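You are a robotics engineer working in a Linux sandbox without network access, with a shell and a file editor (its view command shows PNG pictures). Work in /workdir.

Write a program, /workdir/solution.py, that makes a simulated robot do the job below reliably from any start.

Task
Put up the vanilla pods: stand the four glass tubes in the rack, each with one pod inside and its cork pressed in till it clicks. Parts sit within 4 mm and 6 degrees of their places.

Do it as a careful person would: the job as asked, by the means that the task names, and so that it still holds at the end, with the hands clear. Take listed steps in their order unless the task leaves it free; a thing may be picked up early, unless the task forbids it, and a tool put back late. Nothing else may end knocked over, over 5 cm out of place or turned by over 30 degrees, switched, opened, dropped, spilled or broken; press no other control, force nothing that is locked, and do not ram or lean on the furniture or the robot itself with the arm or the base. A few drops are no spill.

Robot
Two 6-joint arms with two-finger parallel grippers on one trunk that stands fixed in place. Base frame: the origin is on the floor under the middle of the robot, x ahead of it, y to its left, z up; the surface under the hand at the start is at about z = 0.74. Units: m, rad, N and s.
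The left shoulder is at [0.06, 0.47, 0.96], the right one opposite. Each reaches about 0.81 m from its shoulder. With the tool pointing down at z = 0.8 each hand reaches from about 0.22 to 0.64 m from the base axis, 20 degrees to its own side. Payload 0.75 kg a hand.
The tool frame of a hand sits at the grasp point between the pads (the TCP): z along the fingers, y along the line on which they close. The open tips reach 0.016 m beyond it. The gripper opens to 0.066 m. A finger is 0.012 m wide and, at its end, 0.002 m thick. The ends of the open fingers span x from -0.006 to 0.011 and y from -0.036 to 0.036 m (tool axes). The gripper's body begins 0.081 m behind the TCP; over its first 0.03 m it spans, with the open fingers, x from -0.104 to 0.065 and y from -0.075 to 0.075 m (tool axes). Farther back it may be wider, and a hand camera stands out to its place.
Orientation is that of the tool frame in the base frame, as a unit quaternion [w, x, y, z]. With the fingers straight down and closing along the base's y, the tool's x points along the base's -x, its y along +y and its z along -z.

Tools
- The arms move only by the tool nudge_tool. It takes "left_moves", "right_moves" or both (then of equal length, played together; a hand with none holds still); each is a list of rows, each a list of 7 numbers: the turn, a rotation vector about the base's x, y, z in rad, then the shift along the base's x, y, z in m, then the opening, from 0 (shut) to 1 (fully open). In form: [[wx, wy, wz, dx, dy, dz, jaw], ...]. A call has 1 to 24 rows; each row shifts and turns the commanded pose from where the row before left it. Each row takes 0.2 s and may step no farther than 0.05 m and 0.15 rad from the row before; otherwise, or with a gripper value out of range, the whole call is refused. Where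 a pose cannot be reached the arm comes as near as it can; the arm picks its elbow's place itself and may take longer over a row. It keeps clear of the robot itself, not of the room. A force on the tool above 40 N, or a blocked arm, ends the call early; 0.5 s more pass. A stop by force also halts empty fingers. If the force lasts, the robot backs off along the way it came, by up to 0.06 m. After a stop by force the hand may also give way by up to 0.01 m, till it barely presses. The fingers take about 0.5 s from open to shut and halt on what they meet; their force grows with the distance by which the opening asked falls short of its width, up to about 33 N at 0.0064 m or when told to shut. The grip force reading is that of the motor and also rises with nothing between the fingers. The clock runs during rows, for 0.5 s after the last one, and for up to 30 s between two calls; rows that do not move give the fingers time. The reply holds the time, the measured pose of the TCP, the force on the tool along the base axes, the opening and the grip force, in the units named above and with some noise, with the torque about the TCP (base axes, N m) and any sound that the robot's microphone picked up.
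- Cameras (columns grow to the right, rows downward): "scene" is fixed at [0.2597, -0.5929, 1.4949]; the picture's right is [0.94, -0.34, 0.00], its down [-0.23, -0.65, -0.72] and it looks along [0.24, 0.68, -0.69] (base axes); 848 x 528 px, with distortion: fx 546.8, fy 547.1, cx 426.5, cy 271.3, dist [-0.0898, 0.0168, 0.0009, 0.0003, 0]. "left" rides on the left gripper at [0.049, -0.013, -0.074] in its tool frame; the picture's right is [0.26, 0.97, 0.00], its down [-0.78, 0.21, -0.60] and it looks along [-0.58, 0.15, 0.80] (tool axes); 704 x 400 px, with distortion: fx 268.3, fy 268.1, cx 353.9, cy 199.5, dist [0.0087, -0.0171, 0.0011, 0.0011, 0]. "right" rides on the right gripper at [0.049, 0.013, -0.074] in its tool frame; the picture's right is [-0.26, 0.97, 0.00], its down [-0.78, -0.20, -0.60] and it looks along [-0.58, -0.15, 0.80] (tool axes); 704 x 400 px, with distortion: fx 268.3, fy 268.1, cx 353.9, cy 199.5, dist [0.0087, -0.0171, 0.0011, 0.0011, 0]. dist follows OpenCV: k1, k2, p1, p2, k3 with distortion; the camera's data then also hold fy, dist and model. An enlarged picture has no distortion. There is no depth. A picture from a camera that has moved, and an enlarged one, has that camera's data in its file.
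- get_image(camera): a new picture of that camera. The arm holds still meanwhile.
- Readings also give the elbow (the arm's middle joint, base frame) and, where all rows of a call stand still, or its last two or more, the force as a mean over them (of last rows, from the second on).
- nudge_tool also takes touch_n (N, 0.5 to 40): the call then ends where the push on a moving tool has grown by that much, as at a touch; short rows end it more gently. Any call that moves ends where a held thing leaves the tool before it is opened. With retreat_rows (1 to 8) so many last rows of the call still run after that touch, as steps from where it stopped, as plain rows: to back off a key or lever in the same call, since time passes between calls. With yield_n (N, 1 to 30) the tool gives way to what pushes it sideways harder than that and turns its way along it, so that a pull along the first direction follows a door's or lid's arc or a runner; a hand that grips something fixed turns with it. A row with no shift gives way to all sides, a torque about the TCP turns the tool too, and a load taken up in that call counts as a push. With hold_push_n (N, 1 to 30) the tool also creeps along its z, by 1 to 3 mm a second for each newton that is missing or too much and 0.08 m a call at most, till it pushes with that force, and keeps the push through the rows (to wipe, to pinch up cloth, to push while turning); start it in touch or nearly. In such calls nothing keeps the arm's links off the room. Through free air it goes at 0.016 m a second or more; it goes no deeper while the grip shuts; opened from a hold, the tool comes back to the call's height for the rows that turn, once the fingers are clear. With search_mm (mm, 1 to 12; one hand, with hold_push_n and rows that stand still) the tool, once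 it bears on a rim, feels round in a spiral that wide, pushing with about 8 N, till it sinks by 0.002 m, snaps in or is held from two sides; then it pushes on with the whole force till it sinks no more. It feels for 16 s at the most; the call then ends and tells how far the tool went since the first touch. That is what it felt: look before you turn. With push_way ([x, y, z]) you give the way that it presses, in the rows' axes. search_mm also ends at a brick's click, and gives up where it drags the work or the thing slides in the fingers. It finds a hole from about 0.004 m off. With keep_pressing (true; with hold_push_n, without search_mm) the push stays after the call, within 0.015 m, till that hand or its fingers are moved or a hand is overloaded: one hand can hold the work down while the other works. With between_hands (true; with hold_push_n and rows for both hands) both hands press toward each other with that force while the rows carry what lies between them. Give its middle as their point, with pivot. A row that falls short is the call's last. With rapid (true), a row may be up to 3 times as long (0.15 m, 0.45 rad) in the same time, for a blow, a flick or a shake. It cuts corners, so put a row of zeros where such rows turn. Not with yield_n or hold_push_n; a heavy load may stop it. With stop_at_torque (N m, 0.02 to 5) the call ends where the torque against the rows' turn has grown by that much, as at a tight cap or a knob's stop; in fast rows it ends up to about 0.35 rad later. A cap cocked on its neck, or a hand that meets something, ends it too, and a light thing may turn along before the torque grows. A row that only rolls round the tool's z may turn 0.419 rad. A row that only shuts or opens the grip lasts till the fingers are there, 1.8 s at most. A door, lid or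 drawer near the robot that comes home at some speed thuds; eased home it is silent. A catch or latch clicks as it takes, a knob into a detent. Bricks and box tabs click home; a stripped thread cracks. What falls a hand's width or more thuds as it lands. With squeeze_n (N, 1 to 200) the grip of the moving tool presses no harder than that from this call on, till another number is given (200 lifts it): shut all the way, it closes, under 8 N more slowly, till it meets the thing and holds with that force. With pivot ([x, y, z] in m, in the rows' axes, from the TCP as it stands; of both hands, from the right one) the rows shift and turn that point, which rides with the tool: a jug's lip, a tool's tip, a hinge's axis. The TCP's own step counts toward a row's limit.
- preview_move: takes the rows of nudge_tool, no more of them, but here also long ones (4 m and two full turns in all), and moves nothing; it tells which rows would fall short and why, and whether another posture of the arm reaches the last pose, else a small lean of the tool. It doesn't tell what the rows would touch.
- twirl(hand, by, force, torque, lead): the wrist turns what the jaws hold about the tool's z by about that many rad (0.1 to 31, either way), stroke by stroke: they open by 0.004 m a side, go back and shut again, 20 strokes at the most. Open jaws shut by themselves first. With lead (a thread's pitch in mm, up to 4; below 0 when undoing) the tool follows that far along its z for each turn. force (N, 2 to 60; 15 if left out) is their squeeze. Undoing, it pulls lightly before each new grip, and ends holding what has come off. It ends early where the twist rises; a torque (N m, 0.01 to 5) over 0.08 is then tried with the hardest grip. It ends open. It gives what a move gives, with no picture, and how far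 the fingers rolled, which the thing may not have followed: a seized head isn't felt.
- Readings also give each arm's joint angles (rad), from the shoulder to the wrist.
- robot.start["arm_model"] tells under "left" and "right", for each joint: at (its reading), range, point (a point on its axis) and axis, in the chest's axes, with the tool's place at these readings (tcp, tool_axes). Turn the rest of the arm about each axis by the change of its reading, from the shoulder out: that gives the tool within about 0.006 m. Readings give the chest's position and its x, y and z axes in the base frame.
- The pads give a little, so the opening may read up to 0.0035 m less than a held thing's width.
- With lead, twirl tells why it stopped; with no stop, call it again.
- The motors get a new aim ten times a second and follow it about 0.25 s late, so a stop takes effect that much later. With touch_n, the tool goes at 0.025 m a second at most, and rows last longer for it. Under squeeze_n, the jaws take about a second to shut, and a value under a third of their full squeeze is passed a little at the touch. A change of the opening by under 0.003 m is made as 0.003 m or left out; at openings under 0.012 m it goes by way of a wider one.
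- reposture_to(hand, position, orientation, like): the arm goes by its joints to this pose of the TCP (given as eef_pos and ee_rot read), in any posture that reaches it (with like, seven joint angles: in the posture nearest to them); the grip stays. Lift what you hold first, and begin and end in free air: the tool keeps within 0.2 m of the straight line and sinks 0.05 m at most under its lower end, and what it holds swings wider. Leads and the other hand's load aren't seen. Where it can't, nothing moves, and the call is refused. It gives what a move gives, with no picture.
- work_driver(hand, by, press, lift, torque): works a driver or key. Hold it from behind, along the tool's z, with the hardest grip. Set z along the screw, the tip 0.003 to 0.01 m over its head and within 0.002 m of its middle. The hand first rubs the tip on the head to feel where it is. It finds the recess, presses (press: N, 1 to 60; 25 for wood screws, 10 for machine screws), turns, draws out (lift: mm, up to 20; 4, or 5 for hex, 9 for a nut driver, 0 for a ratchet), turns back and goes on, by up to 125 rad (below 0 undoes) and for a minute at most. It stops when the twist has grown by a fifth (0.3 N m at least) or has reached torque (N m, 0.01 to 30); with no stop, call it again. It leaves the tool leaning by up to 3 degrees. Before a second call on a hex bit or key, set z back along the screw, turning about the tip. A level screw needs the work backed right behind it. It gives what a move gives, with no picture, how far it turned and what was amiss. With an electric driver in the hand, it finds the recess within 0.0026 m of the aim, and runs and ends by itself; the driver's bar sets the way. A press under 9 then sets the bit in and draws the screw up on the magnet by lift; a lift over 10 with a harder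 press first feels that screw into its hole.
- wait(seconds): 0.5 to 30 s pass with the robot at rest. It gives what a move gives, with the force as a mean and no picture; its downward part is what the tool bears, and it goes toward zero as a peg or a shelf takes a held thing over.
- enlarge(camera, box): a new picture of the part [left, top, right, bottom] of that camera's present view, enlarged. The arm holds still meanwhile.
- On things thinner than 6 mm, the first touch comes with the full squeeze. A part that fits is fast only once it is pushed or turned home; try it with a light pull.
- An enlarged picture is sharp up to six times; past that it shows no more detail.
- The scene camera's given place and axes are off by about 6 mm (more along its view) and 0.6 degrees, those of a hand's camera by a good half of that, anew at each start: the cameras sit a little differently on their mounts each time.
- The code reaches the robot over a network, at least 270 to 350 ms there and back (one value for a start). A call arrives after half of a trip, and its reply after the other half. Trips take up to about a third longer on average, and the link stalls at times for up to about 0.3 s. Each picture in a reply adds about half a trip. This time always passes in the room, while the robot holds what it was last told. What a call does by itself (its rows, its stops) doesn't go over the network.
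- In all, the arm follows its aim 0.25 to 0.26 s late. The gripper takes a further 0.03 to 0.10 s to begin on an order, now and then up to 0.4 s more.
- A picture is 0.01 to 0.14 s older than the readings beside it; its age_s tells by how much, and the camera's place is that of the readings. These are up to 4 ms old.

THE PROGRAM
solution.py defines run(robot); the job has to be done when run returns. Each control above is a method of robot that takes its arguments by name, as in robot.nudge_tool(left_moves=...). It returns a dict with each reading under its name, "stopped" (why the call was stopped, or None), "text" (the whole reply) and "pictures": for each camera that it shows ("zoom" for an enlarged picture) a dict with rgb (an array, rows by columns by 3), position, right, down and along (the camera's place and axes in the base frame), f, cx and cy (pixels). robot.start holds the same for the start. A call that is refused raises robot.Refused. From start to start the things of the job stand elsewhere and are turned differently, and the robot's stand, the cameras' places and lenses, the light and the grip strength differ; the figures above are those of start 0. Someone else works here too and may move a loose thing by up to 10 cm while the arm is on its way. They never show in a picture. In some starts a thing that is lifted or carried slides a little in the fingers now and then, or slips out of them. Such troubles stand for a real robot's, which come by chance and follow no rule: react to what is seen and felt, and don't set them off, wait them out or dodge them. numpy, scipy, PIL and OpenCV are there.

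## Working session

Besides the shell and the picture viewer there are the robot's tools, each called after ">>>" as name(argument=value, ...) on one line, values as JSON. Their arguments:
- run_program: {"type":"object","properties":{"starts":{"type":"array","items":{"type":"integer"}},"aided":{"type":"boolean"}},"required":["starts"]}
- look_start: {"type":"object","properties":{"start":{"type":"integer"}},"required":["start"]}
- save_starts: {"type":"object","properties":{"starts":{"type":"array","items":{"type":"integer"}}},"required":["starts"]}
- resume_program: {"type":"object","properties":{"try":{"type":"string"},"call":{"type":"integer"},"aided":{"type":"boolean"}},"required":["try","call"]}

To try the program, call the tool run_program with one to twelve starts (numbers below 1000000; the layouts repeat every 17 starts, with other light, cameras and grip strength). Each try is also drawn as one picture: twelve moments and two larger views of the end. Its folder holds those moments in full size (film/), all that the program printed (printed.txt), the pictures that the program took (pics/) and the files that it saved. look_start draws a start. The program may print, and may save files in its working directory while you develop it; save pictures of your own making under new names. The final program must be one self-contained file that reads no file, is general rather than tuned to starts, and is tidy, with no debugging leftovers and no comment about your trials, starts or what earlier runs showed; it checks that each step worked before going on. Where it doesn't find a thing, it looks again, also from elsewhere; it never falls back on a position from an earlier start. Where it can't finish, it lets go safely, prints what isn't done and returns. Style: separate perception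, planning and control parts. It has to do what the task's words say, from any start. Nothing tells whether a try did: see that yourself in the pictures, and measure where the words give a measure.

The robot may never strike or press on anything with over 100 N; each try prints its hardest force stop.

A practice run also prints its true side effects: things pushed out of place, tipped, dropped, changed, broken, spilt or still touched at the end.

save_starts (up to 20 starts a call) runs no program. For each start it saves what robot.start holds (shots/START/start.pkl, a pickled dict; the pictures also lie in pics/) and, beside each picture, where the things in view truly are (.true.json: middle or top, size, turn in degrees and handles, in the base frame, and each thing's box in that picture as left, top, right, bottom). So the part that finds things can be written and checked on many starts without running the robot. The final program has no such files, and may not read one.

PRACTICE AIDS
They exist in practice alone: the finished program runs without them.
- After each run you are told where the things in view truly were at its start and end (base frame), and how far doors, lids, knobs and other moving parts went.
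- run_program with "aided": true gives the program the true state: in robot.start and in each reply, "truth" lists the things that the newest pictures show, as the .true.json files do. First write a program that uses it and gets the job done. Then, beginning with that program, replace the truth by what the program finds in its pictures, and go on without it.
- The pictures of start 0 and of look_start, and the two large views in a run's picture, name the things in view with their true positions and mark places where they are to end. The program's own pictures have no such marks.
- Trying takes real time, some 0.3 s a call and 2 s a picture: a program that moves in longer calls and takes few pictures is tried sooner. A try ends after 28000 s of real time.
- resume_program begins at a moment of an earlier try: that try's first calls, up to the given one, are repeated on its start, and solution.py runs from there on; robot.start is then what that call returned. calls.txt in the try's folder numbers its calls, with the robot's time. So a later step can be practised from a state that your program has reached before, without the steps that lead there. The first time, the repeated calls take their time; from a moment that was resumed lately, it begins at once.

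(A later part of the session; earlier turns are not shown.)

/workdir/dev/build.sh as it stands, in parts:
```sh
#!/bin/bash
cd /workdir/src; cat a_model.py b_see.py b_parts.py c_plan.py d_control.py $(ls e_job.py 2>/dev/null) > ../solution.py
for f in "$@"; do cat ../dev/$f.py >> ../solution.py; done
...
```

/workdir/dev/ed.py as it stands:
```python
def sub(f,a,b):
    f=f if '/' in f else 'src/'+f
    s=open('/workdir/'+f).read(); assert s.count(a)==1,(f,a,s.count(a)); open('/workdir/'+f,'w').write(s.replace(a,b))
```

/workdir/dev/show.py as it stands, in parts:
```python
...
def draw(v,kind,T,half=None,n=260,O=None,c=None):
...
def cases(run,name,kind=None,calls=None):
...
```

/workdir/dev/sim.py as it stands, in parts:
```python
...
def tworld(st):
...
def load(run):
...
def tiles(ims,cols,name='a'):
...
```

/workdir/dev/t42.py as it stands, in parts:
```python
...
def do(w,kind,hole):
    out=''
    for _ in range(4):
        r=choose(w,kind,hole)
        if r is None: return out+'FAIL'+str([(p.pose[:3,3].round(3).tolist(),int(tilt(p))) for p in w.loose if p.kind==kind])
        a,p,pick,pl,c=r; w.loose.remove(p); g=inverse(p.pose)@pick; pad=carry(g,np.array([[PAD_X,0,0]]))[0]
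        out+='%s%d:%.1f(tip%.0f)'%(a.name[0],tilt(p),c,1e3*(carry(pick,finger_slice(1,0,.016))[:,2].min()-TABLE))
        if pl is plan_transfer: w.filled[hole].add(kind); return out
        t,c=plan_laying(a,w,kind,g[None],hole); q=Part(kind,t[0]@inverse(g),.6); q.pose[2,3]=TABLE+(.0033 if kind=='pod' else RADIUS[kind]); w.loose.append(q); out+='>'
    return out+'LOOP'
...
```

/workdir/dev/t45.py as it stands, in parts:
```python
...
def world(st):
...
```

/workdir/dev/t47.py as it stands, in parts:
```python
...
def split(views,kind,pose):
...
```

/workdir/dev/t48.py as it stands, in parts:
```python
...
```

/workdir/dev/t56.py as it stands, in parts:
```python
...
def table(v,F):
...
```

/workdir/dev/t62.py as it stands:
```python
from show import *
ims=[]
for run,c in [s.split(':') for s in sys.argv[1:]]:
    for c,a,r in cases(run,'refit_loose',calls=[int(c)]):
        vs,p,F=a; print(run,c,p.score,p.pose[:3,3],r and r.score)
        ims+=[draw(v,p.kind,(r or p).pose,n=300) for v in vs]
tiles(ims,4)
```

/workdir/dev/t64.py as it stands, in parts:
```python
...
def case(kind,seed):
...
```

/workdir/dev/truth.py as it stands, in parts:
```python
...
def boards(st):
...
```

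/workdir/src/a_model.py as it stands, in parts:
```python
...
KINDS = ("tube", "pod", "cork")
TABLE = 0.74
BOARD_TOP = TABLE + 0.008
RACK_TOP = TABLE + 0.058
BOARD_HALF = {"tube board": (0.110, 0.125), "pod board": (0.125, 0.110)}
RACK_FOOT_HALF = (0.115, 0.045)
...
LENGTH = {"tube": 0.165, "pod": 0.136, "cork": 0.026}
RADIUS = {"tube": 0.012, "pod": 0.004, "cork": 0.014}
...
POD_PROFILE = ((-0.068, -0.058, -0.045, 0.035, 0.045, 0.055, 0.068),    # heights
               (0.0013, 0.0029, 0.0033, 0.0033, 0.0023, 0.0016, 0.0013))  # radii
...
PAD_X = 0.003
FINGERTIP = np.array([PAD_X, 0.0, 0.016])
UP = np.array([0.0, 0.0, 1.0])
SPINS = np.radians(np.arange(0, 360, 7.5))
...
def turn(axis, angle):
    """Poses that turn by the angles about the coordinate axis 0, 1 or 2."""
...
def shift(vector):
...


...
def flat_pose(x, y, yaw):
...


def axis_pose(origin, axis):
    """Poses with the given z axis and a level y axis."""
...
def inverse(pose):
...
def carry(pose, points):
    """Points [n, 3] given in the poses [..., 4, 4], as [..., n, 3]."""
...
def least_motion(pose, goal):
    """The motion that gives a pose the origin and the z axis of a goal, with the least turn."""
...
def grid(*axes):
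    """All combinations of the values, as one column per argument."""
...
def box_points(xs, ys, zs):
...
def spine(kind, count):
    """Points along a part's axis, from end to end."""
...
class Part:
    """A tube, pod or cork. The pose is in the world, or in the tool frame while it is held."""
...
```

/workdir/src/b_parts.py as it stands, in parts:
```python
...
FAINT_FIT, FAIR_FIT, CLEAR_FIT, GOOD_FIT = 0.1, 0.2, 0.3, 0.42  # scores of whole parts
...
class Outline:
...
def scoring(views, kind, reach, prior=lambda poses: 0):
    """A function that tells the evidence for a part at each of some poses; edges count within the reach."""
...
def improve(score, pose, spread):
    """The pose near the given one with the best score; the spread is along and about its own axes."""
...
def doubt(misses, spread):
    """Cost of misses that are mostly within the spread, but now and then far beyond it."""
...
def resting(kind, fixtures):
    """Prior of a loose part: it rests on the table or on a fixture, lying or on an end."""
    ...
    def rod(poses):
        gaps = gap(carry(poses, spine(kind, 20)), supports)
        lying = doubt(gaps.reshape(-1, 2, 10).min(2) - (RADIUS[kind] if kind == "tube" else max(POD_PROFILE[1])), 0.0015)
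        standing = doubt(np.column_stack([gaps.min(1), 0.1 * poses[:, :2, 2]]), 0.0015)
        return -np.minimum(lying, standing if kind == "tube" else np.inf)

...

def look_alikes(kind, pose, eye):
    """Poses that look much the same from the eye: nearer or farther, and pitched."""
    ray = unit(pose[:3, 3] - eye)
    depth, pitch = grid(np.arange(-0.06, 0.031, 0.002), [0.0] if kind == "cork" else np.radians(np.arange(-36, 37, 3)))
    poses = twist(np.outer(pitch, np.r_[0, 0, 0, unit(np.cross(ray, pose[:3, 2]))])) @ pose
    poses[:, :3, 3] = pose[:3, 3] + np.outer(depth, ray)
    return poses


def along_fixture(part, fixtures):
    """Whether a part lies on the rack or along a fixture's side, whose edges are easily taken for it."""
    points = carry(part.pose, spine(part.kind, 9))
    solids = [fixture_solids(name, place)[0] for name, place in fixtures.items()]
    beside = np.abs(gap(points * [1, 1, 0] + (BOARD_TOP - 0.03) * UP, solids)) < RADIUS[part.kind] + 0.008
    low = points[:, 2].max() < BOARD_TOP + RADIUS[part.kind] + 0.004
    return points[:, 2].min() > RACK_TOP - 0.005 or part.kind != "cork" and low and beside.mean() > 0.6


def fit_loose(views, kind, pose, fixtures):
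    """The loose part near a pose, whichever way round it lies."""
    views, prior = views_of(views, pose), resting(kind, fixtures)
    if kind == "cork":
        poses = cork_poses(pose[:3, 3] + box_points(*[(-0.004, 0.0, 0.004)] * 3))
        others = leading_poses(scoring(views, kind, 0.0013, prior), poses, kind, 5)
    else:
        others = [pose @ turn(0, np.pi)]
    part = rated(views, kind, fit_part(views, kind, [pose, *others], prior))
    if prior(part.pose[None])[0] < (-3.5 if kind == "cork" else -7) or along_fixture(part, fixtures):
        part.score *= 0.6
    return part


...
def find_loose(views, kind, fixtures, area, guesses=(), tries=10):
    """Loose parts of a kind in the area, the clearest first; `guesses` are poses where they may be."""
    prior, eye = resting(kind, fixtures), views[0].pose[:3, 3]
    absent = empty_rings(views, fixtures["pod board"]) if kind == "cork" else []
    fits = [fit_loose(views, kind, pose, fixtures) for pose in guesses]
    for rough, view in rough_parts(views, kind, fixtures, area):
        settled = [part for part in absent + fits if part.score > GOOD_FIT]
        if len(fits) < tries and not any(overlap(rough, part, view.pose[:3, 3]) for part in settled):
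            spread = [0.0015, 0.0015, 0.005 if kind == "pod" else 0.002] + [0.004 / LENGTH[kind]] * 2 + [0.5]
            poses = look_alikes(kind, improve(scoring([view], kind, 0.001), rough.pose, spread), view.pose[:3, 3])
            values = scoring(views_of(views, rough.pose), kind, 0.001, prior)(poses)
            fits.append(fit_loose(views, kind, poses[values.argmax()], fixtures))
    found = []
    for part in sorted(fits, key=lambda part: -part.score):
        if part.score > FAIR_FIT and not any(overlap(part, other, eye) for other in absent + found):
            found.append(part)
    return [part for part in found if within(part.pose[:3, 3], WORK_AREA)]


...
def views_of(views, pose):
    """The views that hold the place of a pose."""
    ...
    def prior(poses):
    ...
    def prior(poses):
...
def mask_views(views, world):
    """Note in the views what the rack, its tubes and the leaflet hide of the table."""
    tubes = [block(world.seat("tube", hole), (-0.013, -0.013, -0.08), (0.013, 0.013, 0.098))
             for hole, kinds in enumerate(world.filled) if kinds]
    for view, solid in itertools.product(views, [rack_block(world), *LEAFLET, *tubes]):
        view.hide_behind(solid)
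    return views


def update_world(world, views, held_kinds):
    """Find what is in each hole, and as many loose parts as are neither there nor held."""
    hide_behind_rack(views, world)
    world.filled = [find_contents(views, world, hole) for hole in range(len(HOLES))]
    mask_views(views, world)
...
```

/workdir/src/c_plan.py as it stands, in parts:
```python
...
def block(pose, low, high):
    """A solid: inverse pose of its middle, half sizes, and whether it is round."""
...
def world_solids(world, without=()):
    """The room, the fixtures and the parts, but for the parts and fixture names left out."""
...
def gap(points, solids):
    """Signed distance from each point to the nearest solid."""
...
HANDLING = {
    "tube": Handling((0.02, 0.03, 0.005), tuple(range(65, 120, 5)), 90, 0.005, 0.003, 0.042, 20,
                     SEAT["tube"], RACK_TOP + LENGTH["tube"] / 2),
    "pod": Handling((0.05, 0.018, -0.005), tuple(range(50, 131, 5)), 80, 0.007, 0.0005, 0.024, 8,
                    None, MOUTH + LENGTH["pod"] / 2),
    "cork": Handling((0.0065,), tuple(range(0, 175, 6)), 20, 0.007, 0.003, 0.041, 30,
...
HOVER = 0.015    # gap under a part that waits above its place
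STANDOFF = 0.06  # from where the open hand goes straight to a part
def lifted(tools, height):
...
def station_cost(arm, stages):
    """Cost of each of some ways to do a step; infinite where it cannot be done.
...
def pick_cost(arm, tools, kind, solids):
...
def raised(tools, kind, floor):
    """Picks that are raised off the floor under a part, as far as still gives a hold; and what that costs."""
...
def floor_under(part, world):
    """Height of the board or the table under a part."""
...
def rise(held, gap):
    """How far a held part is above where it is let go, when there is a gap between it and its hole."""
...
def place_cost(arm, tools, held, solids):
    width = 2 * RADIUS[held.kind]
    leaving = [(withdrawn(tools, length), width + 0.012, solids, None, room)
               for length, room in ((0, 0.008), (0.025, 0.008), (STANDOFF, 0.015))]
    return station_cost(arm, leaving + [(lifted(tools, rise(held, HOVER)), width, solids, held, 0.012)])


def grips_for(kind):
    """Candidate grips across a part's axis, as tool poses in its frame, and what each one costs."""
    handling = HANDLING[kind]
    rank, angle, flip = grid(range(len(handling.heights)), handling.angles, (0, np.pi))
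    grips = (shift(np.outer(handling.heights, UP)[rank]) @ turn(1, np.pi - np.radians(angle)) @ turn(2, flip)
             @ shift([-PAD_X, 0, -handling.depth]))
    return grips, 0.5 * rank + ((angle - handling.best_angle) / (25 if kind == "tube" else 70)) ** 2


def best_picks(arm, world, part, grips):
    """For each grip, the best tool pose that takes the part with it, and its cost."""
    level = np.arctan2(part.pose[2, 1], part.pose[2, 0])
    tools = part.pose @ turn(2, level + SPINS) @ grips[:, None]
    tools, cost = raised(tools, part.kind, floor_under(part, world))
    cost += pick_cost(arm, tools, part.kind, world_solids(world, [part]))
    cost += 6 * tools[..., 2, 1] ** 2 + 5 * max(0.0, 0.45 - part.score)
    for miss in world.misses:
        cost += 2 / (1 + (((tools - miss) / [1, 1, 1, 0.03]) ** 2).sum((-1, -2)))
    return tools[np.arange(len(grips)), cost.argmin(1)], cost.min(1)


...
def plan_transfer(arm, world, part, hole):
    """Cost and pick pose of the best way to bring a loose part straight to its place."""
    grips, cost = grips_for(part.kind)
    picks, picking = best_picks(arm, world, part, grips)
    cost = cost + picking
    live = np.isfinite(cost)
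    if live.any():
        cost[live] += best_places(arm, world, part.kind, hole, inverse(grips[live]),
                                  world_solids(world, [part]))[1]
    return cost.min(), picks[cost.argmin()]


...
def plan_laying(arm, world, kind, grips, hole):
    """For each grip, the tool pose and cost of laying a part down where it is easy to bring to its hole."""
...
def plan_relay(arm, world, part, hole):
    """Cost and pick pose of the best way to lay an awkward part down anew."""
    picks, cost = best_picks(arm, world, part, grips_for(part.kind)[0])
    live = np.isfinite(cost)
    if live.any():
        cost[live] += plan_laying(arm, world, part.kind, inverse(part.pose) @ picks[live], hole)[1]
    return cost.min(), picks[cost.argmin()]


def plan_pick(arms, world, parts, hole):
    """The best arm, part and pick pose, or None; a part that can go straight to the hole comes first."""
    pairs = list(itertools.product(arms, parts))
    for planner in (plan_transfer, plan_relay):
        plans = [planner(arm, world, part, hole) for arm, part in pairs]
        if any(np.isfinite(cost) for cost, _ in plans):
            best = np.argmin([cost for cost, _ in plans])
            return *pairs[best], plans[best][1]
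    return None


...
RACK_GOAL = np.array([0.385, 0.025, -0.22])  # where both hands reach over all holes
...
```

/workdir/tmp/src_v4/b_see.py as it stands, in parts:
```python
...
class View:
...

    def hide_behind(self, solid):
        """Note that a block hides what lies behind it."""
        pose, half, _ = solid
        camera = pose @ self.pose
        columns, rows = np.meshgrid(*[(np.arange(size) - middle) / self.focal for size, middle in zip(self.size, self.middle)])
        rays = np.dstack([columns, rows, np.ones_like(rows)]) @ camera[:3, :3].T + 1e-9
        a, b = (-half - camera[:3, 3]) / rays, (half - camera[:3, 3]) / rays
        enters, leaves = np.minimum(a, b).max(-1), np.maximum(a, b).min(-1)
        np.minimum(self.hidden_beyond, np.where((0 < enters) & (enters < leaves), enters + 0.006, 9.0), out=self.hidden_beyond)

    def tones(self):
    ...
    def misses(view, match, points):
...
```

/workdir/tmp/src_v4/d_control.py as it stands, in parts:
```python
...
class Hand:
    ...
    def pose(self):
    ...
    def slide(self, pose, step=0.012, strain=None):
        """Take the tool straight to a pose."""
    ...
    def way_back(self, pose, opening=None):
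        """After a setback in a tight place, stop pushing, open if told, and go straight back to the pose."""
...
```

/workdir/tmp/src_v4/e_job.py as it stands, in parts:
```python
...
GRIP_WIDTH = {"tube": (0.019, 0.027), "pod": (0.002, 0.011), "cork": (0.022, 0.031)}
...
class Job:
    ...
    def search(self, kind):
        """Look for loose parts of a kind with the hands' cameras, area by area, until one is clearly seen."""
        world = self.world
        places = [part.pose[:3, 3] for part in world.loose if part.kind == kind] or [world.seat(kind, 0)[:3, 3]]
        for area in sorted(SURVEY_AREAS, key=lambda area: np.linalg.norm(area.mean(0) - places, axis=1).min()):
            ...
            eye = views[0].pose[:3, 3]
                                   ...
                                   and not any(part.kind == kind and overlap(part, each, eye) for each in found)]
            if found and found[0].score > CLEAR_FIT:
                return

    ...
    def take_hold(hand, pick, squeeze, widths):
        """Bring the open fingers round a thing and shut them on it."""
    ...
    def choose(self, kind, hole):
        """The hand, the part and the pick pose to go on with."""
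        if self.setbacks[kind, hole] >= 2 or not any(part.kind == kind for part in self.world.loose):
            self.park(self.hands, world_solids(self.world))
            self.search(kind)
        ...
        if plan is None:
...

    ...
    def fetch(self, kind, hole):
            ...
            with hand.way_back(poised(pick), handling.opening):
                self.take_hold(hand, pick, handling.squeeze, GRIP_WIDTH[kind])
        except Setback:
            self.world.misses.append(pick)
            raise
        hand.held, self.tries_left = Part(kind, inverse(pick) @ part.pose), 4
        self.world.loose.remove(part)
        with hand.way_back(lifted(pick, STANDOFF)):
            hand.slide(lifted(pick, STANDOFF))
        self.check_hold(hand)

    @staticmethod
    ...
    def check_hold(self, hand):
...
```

View /workdir/tmp/a.png

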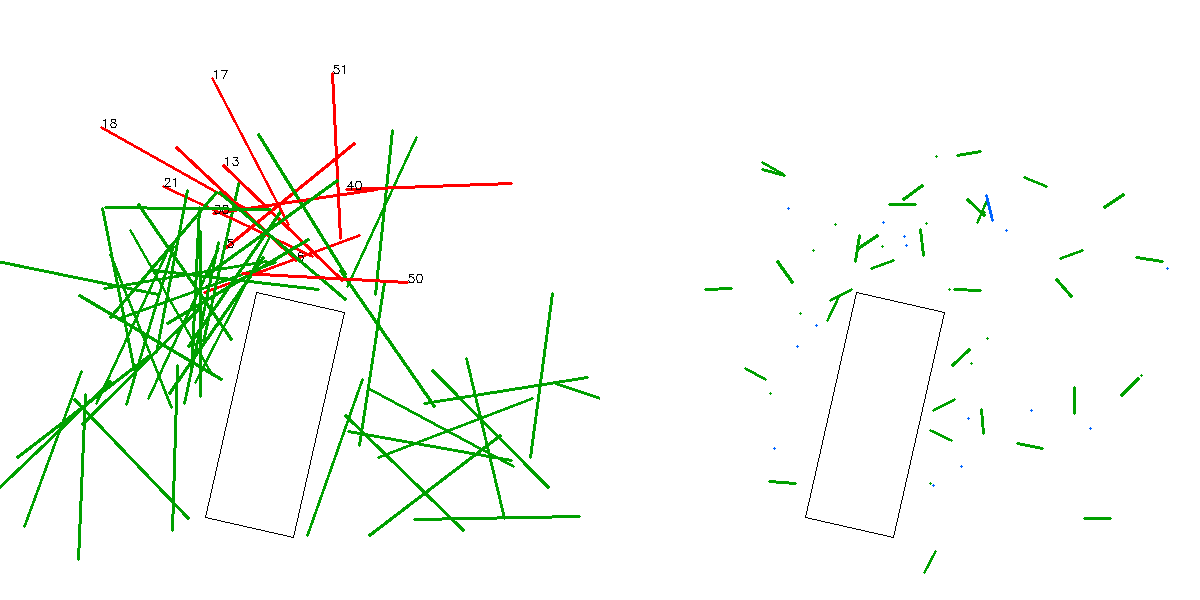

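```bash
cd /workdir/dev; cat > /tmp/e1.py <<'E'
from ed import sub
sub('c_plan.py','''def grips_for(kind):
    """Candidate grips across a part's axis, as tool poses in its frame, and what each one costs."""
    handling = HANDLING[kind]
    rank, angle, flip = grid(range(len(handling.heights)), handling.angles, (0, np.pi))
    grips = (shift(np.outer(handling.heights, UP)[rank]) @ turn(1, np.pi - np.radians(angle)) @ turn(2, flip)
             @ shift([-PAD_X, 0, -handling.depth]))
    return grips, 0.5 * rank + ((angle - handling.best_angle) / (25 if kind == "tube" else 70)) ** 2


def best_picks(arm, world, part, grips):
    """For each grip, the best tool pose that takes the part with it, and its cost."""
    level = np.arctan2(part.pose[2, 1], part.pose[2, 0])
    tools = part.pose @ turn(2, level + SPINS) @ grips[:, None]
    tools, cost = raised(tools, part.kind, floor_under(part, world))
    cost += pick_cost(arm, tools, part.kind, world_solids(world, [part]))
    cost += 6 * tools[..., 2, 1] ** 2 + 5 * max(0.0, 0.45 - part.score)
    for miss in world.misses:
        cost += 2 / (1 + (((tools - miss) / [1, 1, 1, 0.03]) ** 2).sum((-1, -2)))
    return tools[np.arange(len(grips)), cost.argmin(1)], cost.min(1)
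''','''def grips_at(kind, heights, angles):
    """Grips across a part's axis, as tool poses in its frame, with the index of the height and the angle of each."""
    rank, angle, flip = grid(range(len(heights)), angles, (0, np.pi))
    return (shift(np.outer(heights, UP)[rank]) @ turn(1, np.pi - np.radians(angle)) @ turn(2, flip)
            @ shift([-PAD_X, 0, -HANDLING[kind].depth])), rank, angle


def grips_for(kind):
    """The grips with which a part can be put in place, and what each one costs."""
    handling = HANDLING[kind]
    grips, rank, angle = grips_at(kind, handling.heights, handling.angles)
    return grips, 0.5 * rank + ((angle - handling.best_angle) / (25 if kind == "tube" else 70)) ** 2


def rated_picks(arm, world, part, tools):
    """For each row of tool poses that take a part, the best one and its cost."""
    tools, cost = raised(tools, part.kind, floor_under(part, world))
    cost += pick_cost(arm, tools, part.kind, world_solids(world, [part]))
    cost += 6 * tools[..., 2, 1] ** 2 + 5 * max(0.0, 0.45 - part.score)
    for miss in world.misses:
        cost += 2 / (1 + (((tools - miss) / [1, 1, 1, 0.03]) ** 2).sum((-1, -2)))
    return tools[np.arange(len(tools)), cost.argmin(1)], cost.min(1)


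def square_picks(arm, world, part, grips):
    """For each grip, the best tool pose that takes the part with it, and its cost."""
    level = np.arctan2(part.pose[2, 1], part.pose[2, 0])
    return rated_picks(arm, world, part, part.pose @ turn(2, level + SPINS) @ grips[:, None])


def skew_picks(arm, world, part):
    """Tool poses and costs for a lying tube or pod that the shutting fingers may swing about the vertical."""
    kind, solids, plans = part.kind, world_solids(world, [part]), []
    spins = turn(2, np.arctan2(part.pose[2, 1], part.pose[2, 0]) + np.radians(np.arange(-42, 43, 7)))
    for height, skew in itertools.product(np.linspace(-0.38, 0.38, 7) * LENGTH[kind], np.radians([0, -20, 20, -40, 40])):
        pivot = carry(part.pose, height * UP[None])[0]
        swung = shift(pivot) @ turn(2, np.linspace(0, skew, 7)) @ shift(-pivot) @ part.pose
        room = gap(carry(swung, spine(kind, 20)), solids).min(1)
        if room.min() > min(room[0], RADIUS[kind]) - 0.001:
            grips = grips_at(kind, [height], range(30, 151, 8))[0]
            tools, cost = rated_picks(arm, world, part, swung[-1] @ spins @ grips[:, None])
            plans.append((tools, cost + 3 * skew ** 2 + 3 * tools[:, 2, 0] ** 2 + (height / 0.08) ** 2))
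    return [np.concatenate(column) for column in zip(*plans)]


def in_fingers(pick, part):
    """Pose of a part in the tool frame, once the fingers have shut on it and swung it square to their pads."""
    in_hand, pads = inverse(pick) @ part.pose, np.array([PAD_X, 0, HANDLING[part.kind].depth])
    return least_motion(axis_pose(pads, in_hand[:3, 2]), axis_pose(pads, in_hand[:3, 2] * [1, 0, 1])) @ in_hand
''')
sub('c_plan.py','picks, picking = best_picks(arm, world, part, grips)','picks, picking = square_picks(arm, world, part, grips)')
sub('c_plan.py','''    picks, cost = best_picks(arm, world, part, grips_for(part.kind)[0])
    live = np.isfinite(cost)
    if live.any():
        cost[live] += plan_laying(arm, world, part.kind, inverse(part.pose) @ picks[live], hole)[1]
    return cost.min(), picks[cost.argmin()]
''','''    if part.kind == "cork" or abs(part.pose[2, 2]) > 0.7:
        picks, cost = square_picks(arm, world, part, grips_for(part.kind)[0])
    else:
        picks, cost = skew_picks(arm, world, part)
    best = np.argsort(cost)[:60]
    picks, cost, live = picks[best], cost[best], np.isfinite(cost[best])
    if live.any():
        grips = inverse(np.array([in_fingers(pick, part) for pick in picks[live]]))
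        cost[live] += plan_laying(arm, world, part.kind, grips, hole)[1]
    return cost.min(), picks[cost.argmin()]
''')
sub('e_job.py','Part(kind, inverse(pick) @ part.pose), 4','Part(kind, in_fingers(pick, part)), 4')
sub('../dev/t42.py','g=inverse(p.pose)@pick;','g=inverse(in_fingers(pick,p));') if 0 else None
E
PYTHONPATH=. python /tmp/e1.py; sed -i 's/g=inverse(p.pose)@pick;/g=inverse(in_fingers(pick,p));/' t42.py; (python t64.py tube 0 60; cp ../tmp/a.png ../tmp/t.png) ; python t64.py pod 0 80; python -c "
import cv2,numpy as np
cv2.imwrite('/workdir/tmp/a.png',np.hstack([cv2.imread('/workdir/tmp/t.png'),cv2.imread('/workdir/tmp/a.png')]))"
```

```text
11 of 60 relayed 0 [1, 5, 6, 13, 17, 18, 21, 38, 40, 50, 51] 18s
28 of 80 relayed 0 [1, 2, 3, 6, 8, 13, 16, 17, 18, 21, 24, 28, 30, 34, 35, 36, 37, 41, 44, 49, 50, 52, 55, 57, 61, 65, 68, 79] 27s
```

View /workdir/tmp/a.png

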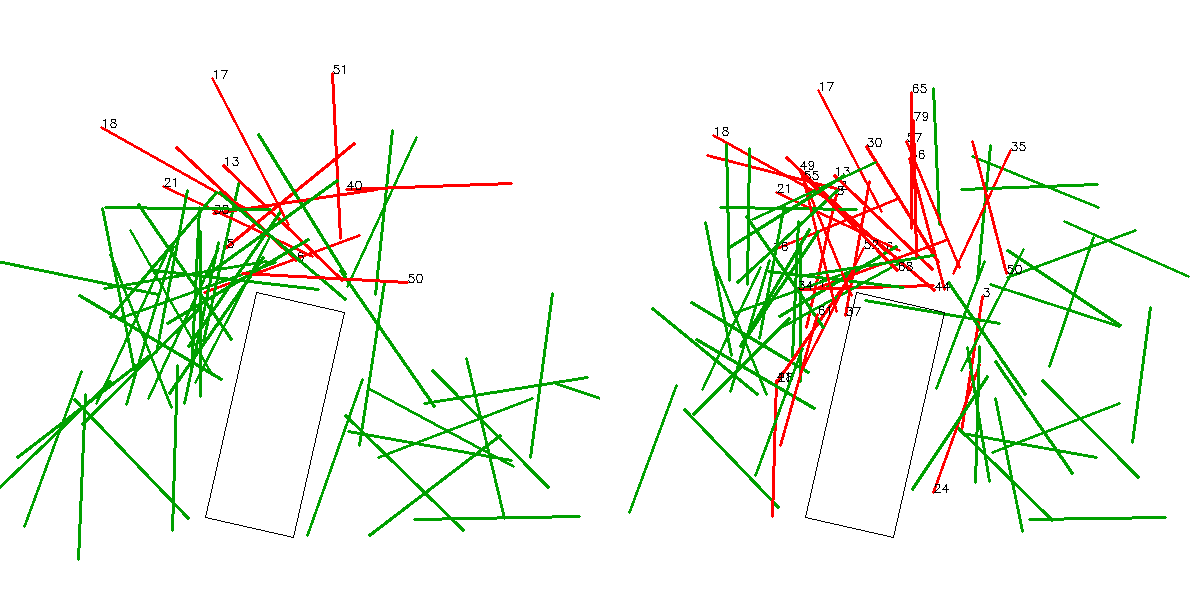

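```bash
cd /workdir/dev; cat > /tmp/e1.py <<'E'
from ed import sub
sub('c_plan.py','turn(2, np.arctan2(part.pose[2, 1], part.pose[2, 0]) + np.radians(np.arange(-42, 43, 7)))','turn(2, np.arctan2(-part.pose[2, 1], -part.pose[2, 0]) + np.radians(np.arange(-42, 43, 7)))')
E
PYTHONPATH=. python /tmp/e1.py; (python t64.py tube 0 60; cp ../tmp/a.png ../tmp/t.png) ; python t64.py pod 0 80; python -c "
import cv2,numpy as np
cv2.imwrite('/workdir/tmp/a.png',np.hstack([cv2.imread('/workdir/tmp/t.png'),cv2.imread('/workdir/tmp/a.png')]))"
```

```text
0 of 60 relayed 11 [] 59s
3 of 80 relayed 25 [6, 18, 68] 216s
```

View /workdir/tmp/a.png

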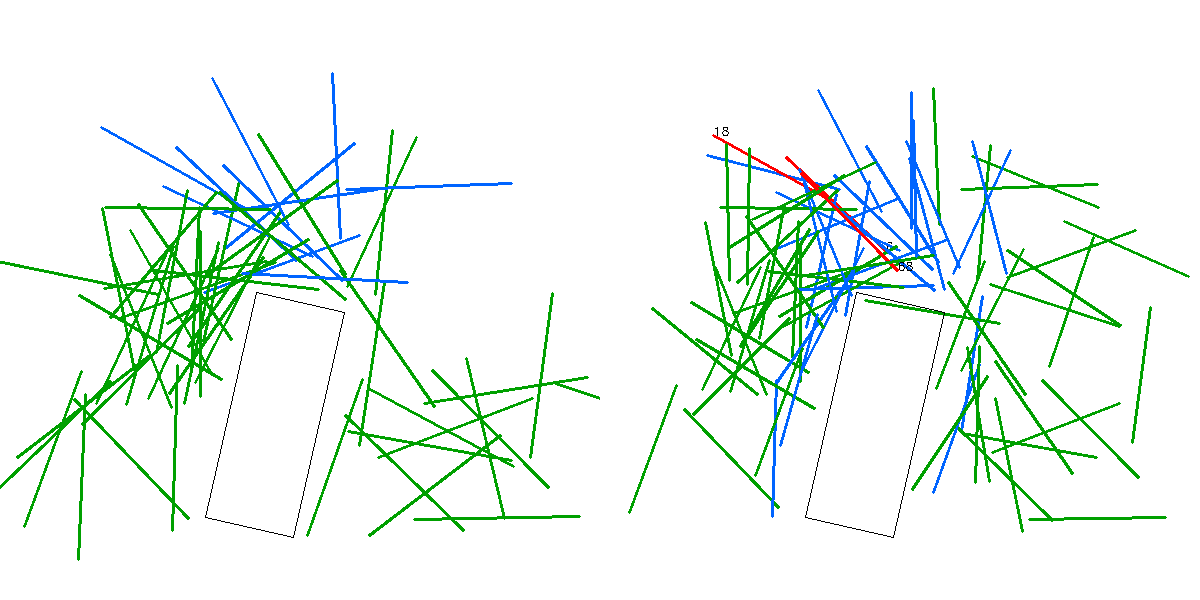

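```bash
cd /workdir/dev; cat > t65.py <<'E'
from t64 import *
for st in (0,3,7,12):
    w=tworld(st); w.fixtures['rack']=RACK_GOAL.copy()
    for p in w.loose: p.score=.6
    print(st,[' '.join(do(w,k,h) for h in (3,2,1,0)) for k in KINDS],flush=True)
for seed in range(24):
    w,p,h=case('pod',seed); r=[]
    for pl in (plan_transfer,plan_relay):
        c,t=min((pl(a,w,p,h) for a in arms),key=lambda e:e[0]); tip=carry(t,FINGERTIP+box_points([-.005,.005],[0],[0]))[:,2].min()
        r.append('%.1f bite %.1f ytilt %2.0f lean %2.0f'%(c,1e3*(p.pose[2,3]-tip),np.degrees(np.arcsin(abs(t[2,1]))),np.degrees(np.arccos(-t[2,2]))) if np.isfinite(c) else '-')
    print(seed,p.pose[:3,3].round(3),r,flush=True)
E
python t65.py
```

```text
0 ['l90:0.3(tip16) l90:0.3(tip16) l90:0.3(tip16) l90:0.5(tip16)', 'r89:1.0(tip14) r89:1.3(tip14) r89:1.9(tip14) r89:3.1(tip14)', 'r0:0.1(tip19) r2:0.1(tip18) r0:0.2(tip18) r180:1.6(tip3)>r90:0.3(tip5)']
3 ['l90:0.3(tip16) l90:0.3(tip16) l90:0.4(tip16) l90:0.7(tip16)', 'r89:1.0(tip14) r89:1.0(tip14) r89:1.2(tip14) r89:1.6(tip14)', 'r0:0.1(tip19) r0:0.1(tip18) r0:0.1(tip9) r180:1.6(tip3)>r90:0.4(tip5)']
7 ['l90:0.3(tip16) l90:0.3(tip16) l90:0.4(tip16) l90:0.7(tip16)', 'r90:1.0(tip14) r90:0.9(tip14) r90:1.1(tip14) r90:1.7(tip14)', 'r0:0.1(tip18) r0:0.1(tip18) r0:0.1(tip18) r180:2.1(tip3)>r90:0.4(tip4)']
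12 ['l89:0.4(tip16) l89:0.4(tip16) l89:0.5(tip16) l89:0.9(tip16)', 'r90:0.9(tip14) r90:0.9(tip14) r90:1.2(tip14) r90:1.9(tip14)', 'r2:0.1(tip18) r2:0.1(tip18) r90:1.9(tip6) r180:3.4(tip3)>r105:0.9(tip3)']
0 [0.357 0.152 0.743] ['2.4 bite 2.8 ytilt  0 lean  0', '5.4 bite 2.8 ytilt  0 lean  4']
1 [0.551 0.024 0.743] ['-', '6.5 bite 2.8 ytilt  0 lean 20']
2 [0.632 0.107 0.743] ['-', '9.2 bite 2.8 ytilt  0 lean 44']
3 [ 0.429 -0.056  0.743] ['-', '6.4 bite 2.8 ytilt  0 lean  4']
4 [0.491 0.159 0.743] ['2.4 bite 2.8 ytilt  0 lean  0', '5.4 bite 2.8 ytilt  0 lean  4']
5 [ 0.495 -0.178  0.751] ['0.8 bite 2.8 ytilt  0 lean  0', '4.2 bite 2.8 ytilt  0 lean  4']
6 [0.592 0.048 0.743] ['-', '-']
7 [ 0.591 -0.089  0.743] ['4.1 bite 2.8 ytilt  0 lean 25', '6.7 bite 2.8 ytilt  0 lean 20']
8 [0.55  0.085 0.743] ['-', '7.0 bite 2.8 ytilt  0 lean 28']
9 [ 0.493 -0.077  0.743] ['3.7 bite 2.8 ytilt  0 lean  0', '5.9 bite 2.8 ytilt  0 lean  4']
10 [ 0.302 -0.081  0.743] ['2.6 bite 2.8 ytilt  0 lean 10', '5.4 bite 2.8 ytilt  0 lean  4']
11 [ 0.443 -0.093  0.743] ['3.5 bite 2.8 ytilt  0 lean 15', '5.5 bite 2.8 ytilt  0 lean  4']
12 [ 0.616 -0.175  0.751] ['3.4 bite 2.8 ytilt  0 lean 20', '5.6 bite 2.0 ytilt 14 lean 31']
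13 [0.589 0.016 0.743] ['-', '9.2 bite 2.8 ytilt  0 lean 36']
14 [0.412 0.173 0.743] ['2.4 bite 2.8 ytilt  0 lean  0', '5.4 bite 2.8 ytilt  0 lean  4']
15 [0.5   0.137 0.743] ['2.4 bite 2.8 ytilt  0 lean  0', '5.4 bite 2.8 ytilt  0 lean  4']
16 [0.575 0.035 0.743] ['-', '6.7 bite 2.8 ytilt  0 lean 20']
17 [0.637 0.041 0.743] ['-', '10.0 bite 2.8 ytilt  0 lean 52']
18 [0.651 0.081 0.743] ['-', '-']
19 [ 0.53  -0.204  0.751] ['2.4 bite 2.8 ytilt  0 lean  0', '5.4 bite 2.8 ytilt  0 lean  4']
20 [ 0.372 -0.174  0.743] ['2.4 bite 2.8 ytilt  0 lean  0', '5.4 bite 2.8 ytilt  0 lean  4']
21 [0.586 0.045 0.743] ['-', '9.3 bite 2.8 ytilt  0 lean 44']
22 [0.512 0.116 0.743] ['2.5 bite 2.8 ytilt  0 lean  0', '5.5 bite 2.8 ytilt  0 lean  4']
23 [0.525 0.07  0.743] ['5.7 bite 2.8 ytilt  0 lean  5', '6.5 bite 2.8 ytilt  0 lean 12']
```

```bash
cd /workdir/dev; cat > /tmp/e1.py <<'E'
from ed import sub
sub('b_see.py','''    def hide_behind(self, solid):
        """Note that a block hides what lies behind it."""
        pose, half, _ = solid
        camera = pose @ self.pose
        columns, rows = np.meshgrid(*[(np.arange(size) - middle) / self.focal for size, middle in zip(self.size, self.middle)])
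        rays = np.dstack([columns, rows, np.ones_like(rows)]) @ camera[:3, :3].T + 1e-9
        a, b = (-half - camera[:3, 3]) / rays, (half - camera[:3, 3]) / rays
        enters, leaves = np.minimum(a, b).max(-1), np.maximum(a, b).min(-1)
        np.minimum(self.hidden_beyond, np.where((0 < enters) & (enters < leaves), enters + 0.006, 9.0), out=self.hidden_beyond)
''','''    def hide_behind(self, solid, depth=0.006, sides_only=False):
        """Note that nothing is seen that lies deeper than `depth` behind the faces of a block."""
        pose, half, _ = solid
        camera = (pose @ self.pose).astype(np.float32)
        columns, rows = (((np.arange(self.size[k]) - self.middle[k]) / self.focal).astype(np.float32) for k in (0, 1))
        enters, leaves = [], []
        for (right, down, along, origin), size in zip(camera[:3], half.astype(np.float32)):
            rays = right * columns + (down * rows + along)[:, None] + np.float32(1e-9)
            a, b = (-size - origin) / rays, (size - origin) / rays
            enters.append(np.minimum(a, b))
            leaves.append(np.maximum(a, b))
        first, last = np.max(enters, 0), np.min(leaves, 0)
        hit = (0 < first) & (first < last) & ((first > enters[2]) | (not sides_only))
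        self.hidden_beyond[hit] = np.minimum(self.hidden_beyond, first + depth)[hit]
''')
sub('b_parts.py','''    """Note in the views what the rack, its tubes and the leaflet hide of the table."""
''','''    """Note in the views what the rack, its tubes and the leaflet hide, and the dark sides of the boards."""
''')
sub('b_parts.py','''        view.hide_behind(solid)
    return views


def update_world''','''        view.hide_behind(solid)
    for view, (name, place) in itertools.product(views, world.fixtures.items()):
        a, b = np.add(BOARD_HALF.get(name, RACK_FOOT_HALF), 0.001)
        view.hide_behind(block(flat_pose(*place), (-a, -b, TABLE - 0.003), (a, b, BOARD_TOP + 0.004)), -0.015, True)
    return views


def update_world''')
s=open('/workdir/src/b_parts.py').read(); a=s.index('def along_fixture'); b=s.index('def fit_loose'); open('/workdir/src/b_parts.py','w').write(s[:a]+s[b:])
sub('b_parts.py','''    if prior(part.pose[None])[0] < (-3.5 if kind == "cork" else -7) or along_fixture(part, fixtures):
''','''    on_rack = carry(part.pose, spine(kind, 2))[:, 2].min() > RACK_TOP - 0.005
    if on_rack or prior(part.pose[None])[0] < (-3.5 if kind == "cork" else -9):
''')
sub('b_parts.py','''        lying = doubt(gaps.reshape(-1, 2, 10).min(2) - (RADIUS[kind] if kind == "tube" else max(POD_PROFILE[1])), 0.0015)
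''','''        afloat = gaps.reshape(-1, 2, 10).min(2) - (RADIUS[kind] if kind == "tube" else max(POD_PROFILE[1]))
        lying = doubt(afloat, 0.0015) + 0.5 * doubt(poses[:, 2, 2], 0.04)
''')
sub('c_plan.py','''    return station_cost(arm, leaving + [(lifted(tools, rise(held, HOVER)), width, solids, held, 0.012)])
''','''    cost = station_cost(arm, leaving + [(lifted(tools, rise(held, HOVER)), width, solids, held, 0.012)])
    return np.where(rise(held, 0) > LENGTH[held.kind] / 5, cost, np.inf)
''')
sub('c_plan.py','''    pairs = list(itertools.product(arms, parts))
    for planner in (plan_transfer, plan_relay):
        plans = [planner(arm, world, part, hole) for arm, part in pairs]
        if any(np.isfinite(cost) for cost, _ in plans):
            best = np.argmin([cost for cost, _ in plans])
            return *pairs[best], plans[best][1]
    return None
''','''    best, lowest = None, np.inf
    for planner in (plan_transfer, plan_relay):
        for arm, part in itertools.product(arms, parts) if lowest > 5 else ():
            cost, pick = planner(arm, world, part, hole)
            if cost < lowest:
                best, lowest = (arm, part, pick), cost
    return best
''')
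sub('e_job.py','''            if found and found[0].score > CLEAR_FIT:
''','''            if found and found[0].score > GOOD_FIT:
''')
sub('e_job.py','''        if self.setbacks[kind, hole] >= 2 or not any(part.kind == kind for part in self.world.loose):
''','''        clear = [part for part in self.world.loose if part.kind == kind and part.score > CLEAR_FIT]
        if self.setbacks[kind, hole] >= 2 or not clear:
''')
sub('e_job.py','''                self.take_hold(hand, pick, handling.squeeze, GRIP_WIDTH[kind])
        except Setback:
            self.world.misses.append(pick)
            raise
        hand.held, self.tries_left = Part(kind, in_fingers(pick, part)), 4
        self.world.loose.remove(part)
        with hand.way_back(lifted(pick, STANDOFF)):
            hand.slide(lifted(pick, STANDOFF))
        self.check_hold(hand)
''','''                self.take_hold(hand, pick, handling.squeeze, GRIP_WIDTH[kind])
            hand.held, self.tries_left = Part(kind, in_fingers(pick, part)), 4
            self.world.loose.remove(part)
            with hand.way_back(lifted(pick, STANDOFF)):
                hand.slide(lifted(pick, STANDOFF))
            self.check_hold(hand)
        except Setback:
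            self.world.misses.append(pick)
            raise
''')
E
PYTHONPATH=. python /tmp/e1.py; grep -n along_fixture ../src/*; python t48.py 020_start35:343,436 020_start40:429,490 020_start42:329,473,491,515 020_start43:496,640,680; python t62.py 020_start42:455 020_start42:476 020_start42:500 020_start42:525 020_start43:610 020_start35:414 019_start20:456
```

```text
start35 343 t|t|t|tp  p0.88(13mm 9°) p0.86 p0.86 c0.58 c0.56 c0.51 c0.49 27s
start35 436 t|tp|tp|tp  p0.85 c0.58 c0.49 c0.43 c0.41 26s
start40 429 t|tp|tp|tp  p0.89 c0.59 c0.58 c0.56 c0.56 32s
start40 490 t|tp|tp|tp  p0.85 c0.61 c0.59 c0.57 c0.56 23s
start42 329 t|t|t|t  p0.69 p0.68 p0.65 p0.38(159mm 1°) c0.52 c0.37(6mm 26°) c0.28(7mm 60°) c0.26(28mm 1°) 18s
start42 473 t|tp|tp|tp  p0.45(347mm 82°) c0.51 c0.42(6mm 26°) c0.27(28mm 0°) c0.24 17s
start42 491 t|tp|tp|tp  p0.48(350mm 82°) c0.51 c0.45 c0.30 c0.25(27mm 1°) 18s
start42 515 t|tp|tp|tp  p0.51(349mm 82°) c0.51 c0.45 c0.31 c0.26(28mm 1°) 20s
start43 496 t|t|t|t  p0.81 p0.79 p0.74 p0.73 c0.63 c0.61 c0.57 c0.45 20s
start43 640 t|tp|tp|tp  p0.73 c0.68 c0.67 c0.67 c0.46 21s
start43 680 t|tp|tp|tp  p0.82 c0.66 c0.65 c0.61 c0.51 24s
020_start42 455 0.29871814155572035 [0.51   0.2272 0.7487] None
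020_start42 476 0.2638458345911776 [ 0.6334 -0.2906  0.7505] None
020_start42 500 0.3858791359142182 [ 0.4412 -0.1837  0.752 ] None
020_start42 525 0.3033427954822122 [0.44   0.3012 0.7513] 0.3865213642282543
020_start43 610 0.7727677354470291 [ 0.5531 -0.0002  0.7496] 0.4601982384355051
020_start35 414 0.8747054230283573 [0.5454 0.0637 0.756 ] 0.7746637130055452
019_start20 456 0.30593293136890976 [ 0.4315 -0.0453  0.7487] None
```

```bash
cd /workdir/dev; cat > t66.py <<'E'
from show import *
ims=[]
for spec in sys.argv[1:]:
    run,c,kind,ks=spec.split(':')
    c,a,r=next(cases(run,'update_world',calls=[int(c)])); w,vs,held=a; update_world(w,vs,held)
    for k in ks.split(','):
        p=[p for p in w.loose if p.kind==kind][int(k)]; V=sorted(views_of(vs,p.pose),key=lambda v:-abs(scoring([v],kind,.0006)(p.pose[None])[0])); print(run,c,'%.2f'%p.score,p.pose[:3,3],p.pose[:3,2],resting(kind,w.fixtures)(p.pose[None]),[(v.name,round(float(scoring([v],kind,.0006)(p.pose[None])[0]),1)) for v in V])
        ims+=[draw(v,kind,p.pose,n=300,half=.03 if kind=='cork' else None) for v in (V*2)[:2]]
tiles(ims,4)
E
python t66.py 020_start42:329:pod:3 020_start42:491:pod:0 020_start42:329:cork:0,1,2,3
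```

```text
020_start42 329 0.38 [ 0.4335 -0.0145  0.7537] [-0.9779  0.2081 -0.0184] [-0.3421] [('scene', 8.9), ('scene', 8.4), ('scene', 6.0), ('scene', 5.4), ('left', 0.0)]
020_start42 491 0.48 [ 0.6272 -0.2938  0.7559] [ 0.9961 -0.0208  0.0857] [-5.7763] [('scene', 11.3), ('scene', 11.1), ('left', -0.1)]
020_start42 329 0.52 [ 0.6162 -0.3417  0.7541] [-0.0065 -0.0063 -1.    ] [1.3916] [('scene', 11.8), ('scene', 11.4), ('left', 1.2)]
020_start42 329 0.37 [ 0.4133 -0.0894  0.7533] [-0.0335 -0.8997  0.4351] [-0.0122] [('scene', 3.2), ('scene', 3.2), ('scene', 3.0), ('scene', 2.9), ('scene', 2.9), ('left', -0.1)]
020_start42 329 0.28 [ 0.4968 -0.1752  0.7608] [-0.8807  0.1902  0.4338] [-0.0323] [('scene', 2.1), ('scene', 2.1), ('scene', 2.1), ('scene', 2.0), ('scene', 1.8), ('left', 0.0)]
020_start42 329 0.26 [ 0.491  -0.2584  0.7493] [ 0.0224 -0.0138  0.9997] [-4.2179] [('left', 3.4), ('scene', 2.6), ('scene', 2.4)]
```

View /workdir/tmp/a.png

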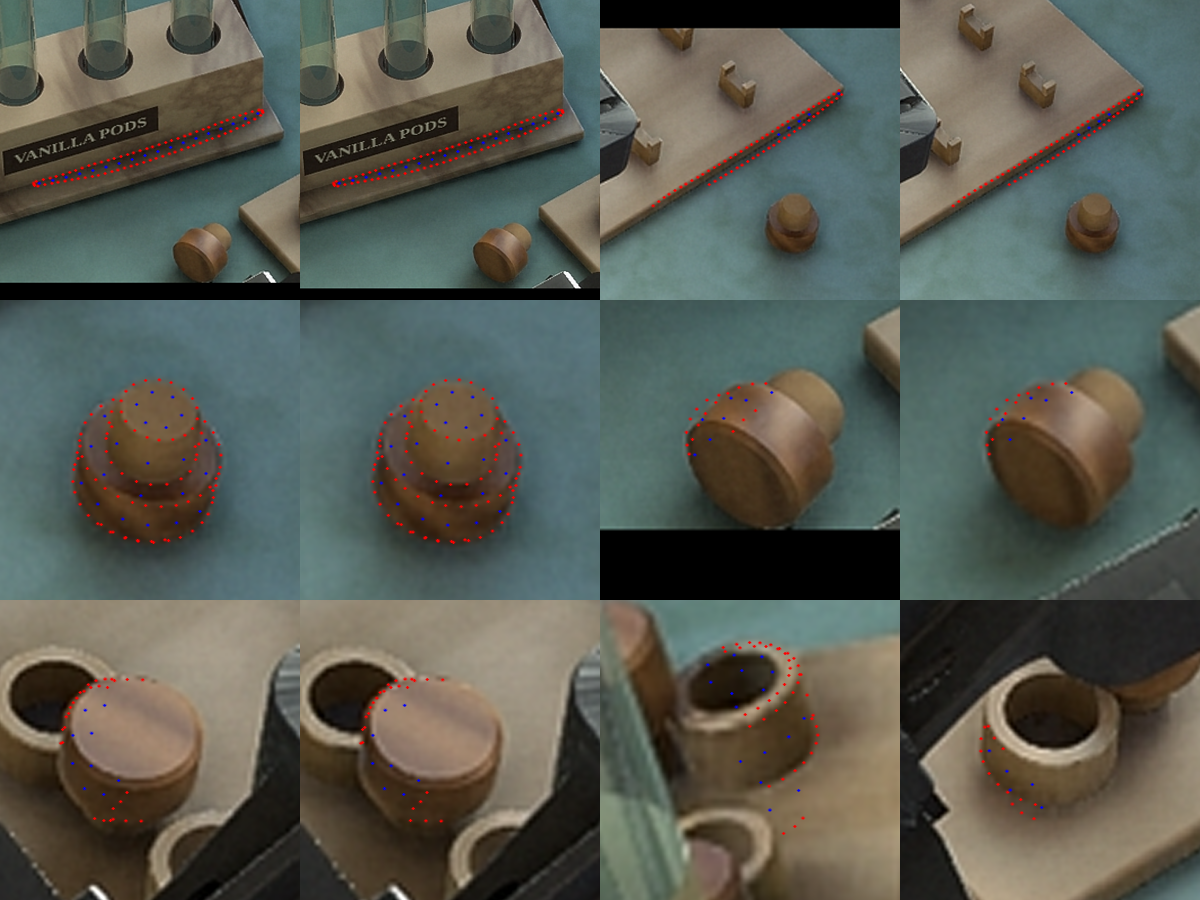

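```bash
cd /workdir/dev; cat > /tmp/e1.py <<'E'
from ed import sub
sub('b_parts.py','BOARD_TOP + 0.004)), -0.015, True)','BOARD_TOP + 0.004)), -0.05, True)')
sub('b_parts.py','''def look_alikes(kind, pose, eye):
    """Poses that look much the same from the eye: nearer or farther, and pitched."""
''','''def look_alikes(kind, pose, eye, prior):
    """The likelier ones of the poses that look much the same from the eye: nearer or farther, and pitched."""
''')
sub('b_parts.py','''    poses[:, :3, 3] = pose[:3, 3] + np.outer(depth, ray)
    return poses
''','''    poses[:, :3, 3] = pose[:3, 3] + np.outer(depth, ray)
    return (poses[np.argsort(-prior(poses))[:120], None] @ shift(0.15 * spine(kind, 7))).reshape(-1, 4, 4)
''')
sub('b_parts.py','''            poses = look_alikes(kind, improve(scoring([view], kind, 0.001), rough.pose, spread), view.pose[:3, 3])
''','''            pose = improve(scoring([view], kind, 0.001), rough.pose, spread)
            poses = look_alikes(kind, pose, view.pose[:3, 3], prior)
''')
E
PYTHONPATH=. python /tmp/e1.py; python t48.py 020_start35:343 020_start42:329,473,491,515 &
cat > t67.py <<'E'
from show import *
import glob
S={k:[] for k in KINDS}
for d in sorted(glob.glob('/workdir/runs/0[12][90]_*')):
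    run=os.path.basename(d)
    try: log,notes=load(run)
    except Exception: continue
    for n,m in zip(notes,notes[1:]):
        if m[1]=='state' and m[2]=='choose':
            k=n[3][0]; S[k].append(max([p[3] for p in m[3][2] if p[1]==k],default=0))
for k in S: print(k,len(S[k]),np.sort(S[k])[:32].round(2))
E
python t67.py; wait
```

```text
tube 75 [0.   0.22 0.25 0.32 0.35 0.39 0.41 0.41 0.41 0.41 0.42 0.42 0.42 0.43 0.43 0.43 0.43 0.43 0.43 0.44 0.44 0.45 0.45 0.45 0.46 0.46 0.46 0.46 0.46 0.47 0.47 0.48]
pod 104 [0.13 0.21 0.22 0.22 0.23 0.26 0.26 0.26 0.3  0.3  0.31 0.31 0.33 0.33 0.42 0.43 0.45 0.48 0.48 0.48 0.48 0.48 0.48 0.49 0.5  0.5  0.5  0.5  0.5  0.51 0.51 0.51]
cork 67 [0.   0.   0.02 0.04 0.05 0.07 0.13 0.36 0.39 0.4  0.4  0.42 0.42 0.43 0.44 0.46 0.47 0.48 0.5  0.5  0.5  0.5  0.51 0.51 0.51 0.52 0.52 0.53 0.54 0.54 0.54 0.56]
start35 343 t|t|t|tp  p0.86 p0.86 p0.86 c0.58 c0.56 c0.51 c0.49 21s
start42 329 t|t|t|t  p0.69 p0.68 p0.65 p0.37(192mm 1°) c0.52 c0.37(6mm 26°) c0.28(7mm 60°) c0.26(28mm 1°) 16s
start42 473 t|tp|tp|tp  p0.52(16mm 1°) c0.51 c0.42(6mm 26°) c0.27(28mm 0°) c0.24 17s
start42 491 t|tp|tp|tp  p0.35(86mm 87°) c0.51 c0.45 c0.30 c0.25(27mm 1°) 17s
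start42 515 t|tp|tp|tp  p0.47(9mm 0°) c0.51 c0.45 c0.31 c0.26(28mm 1°) 17s
```

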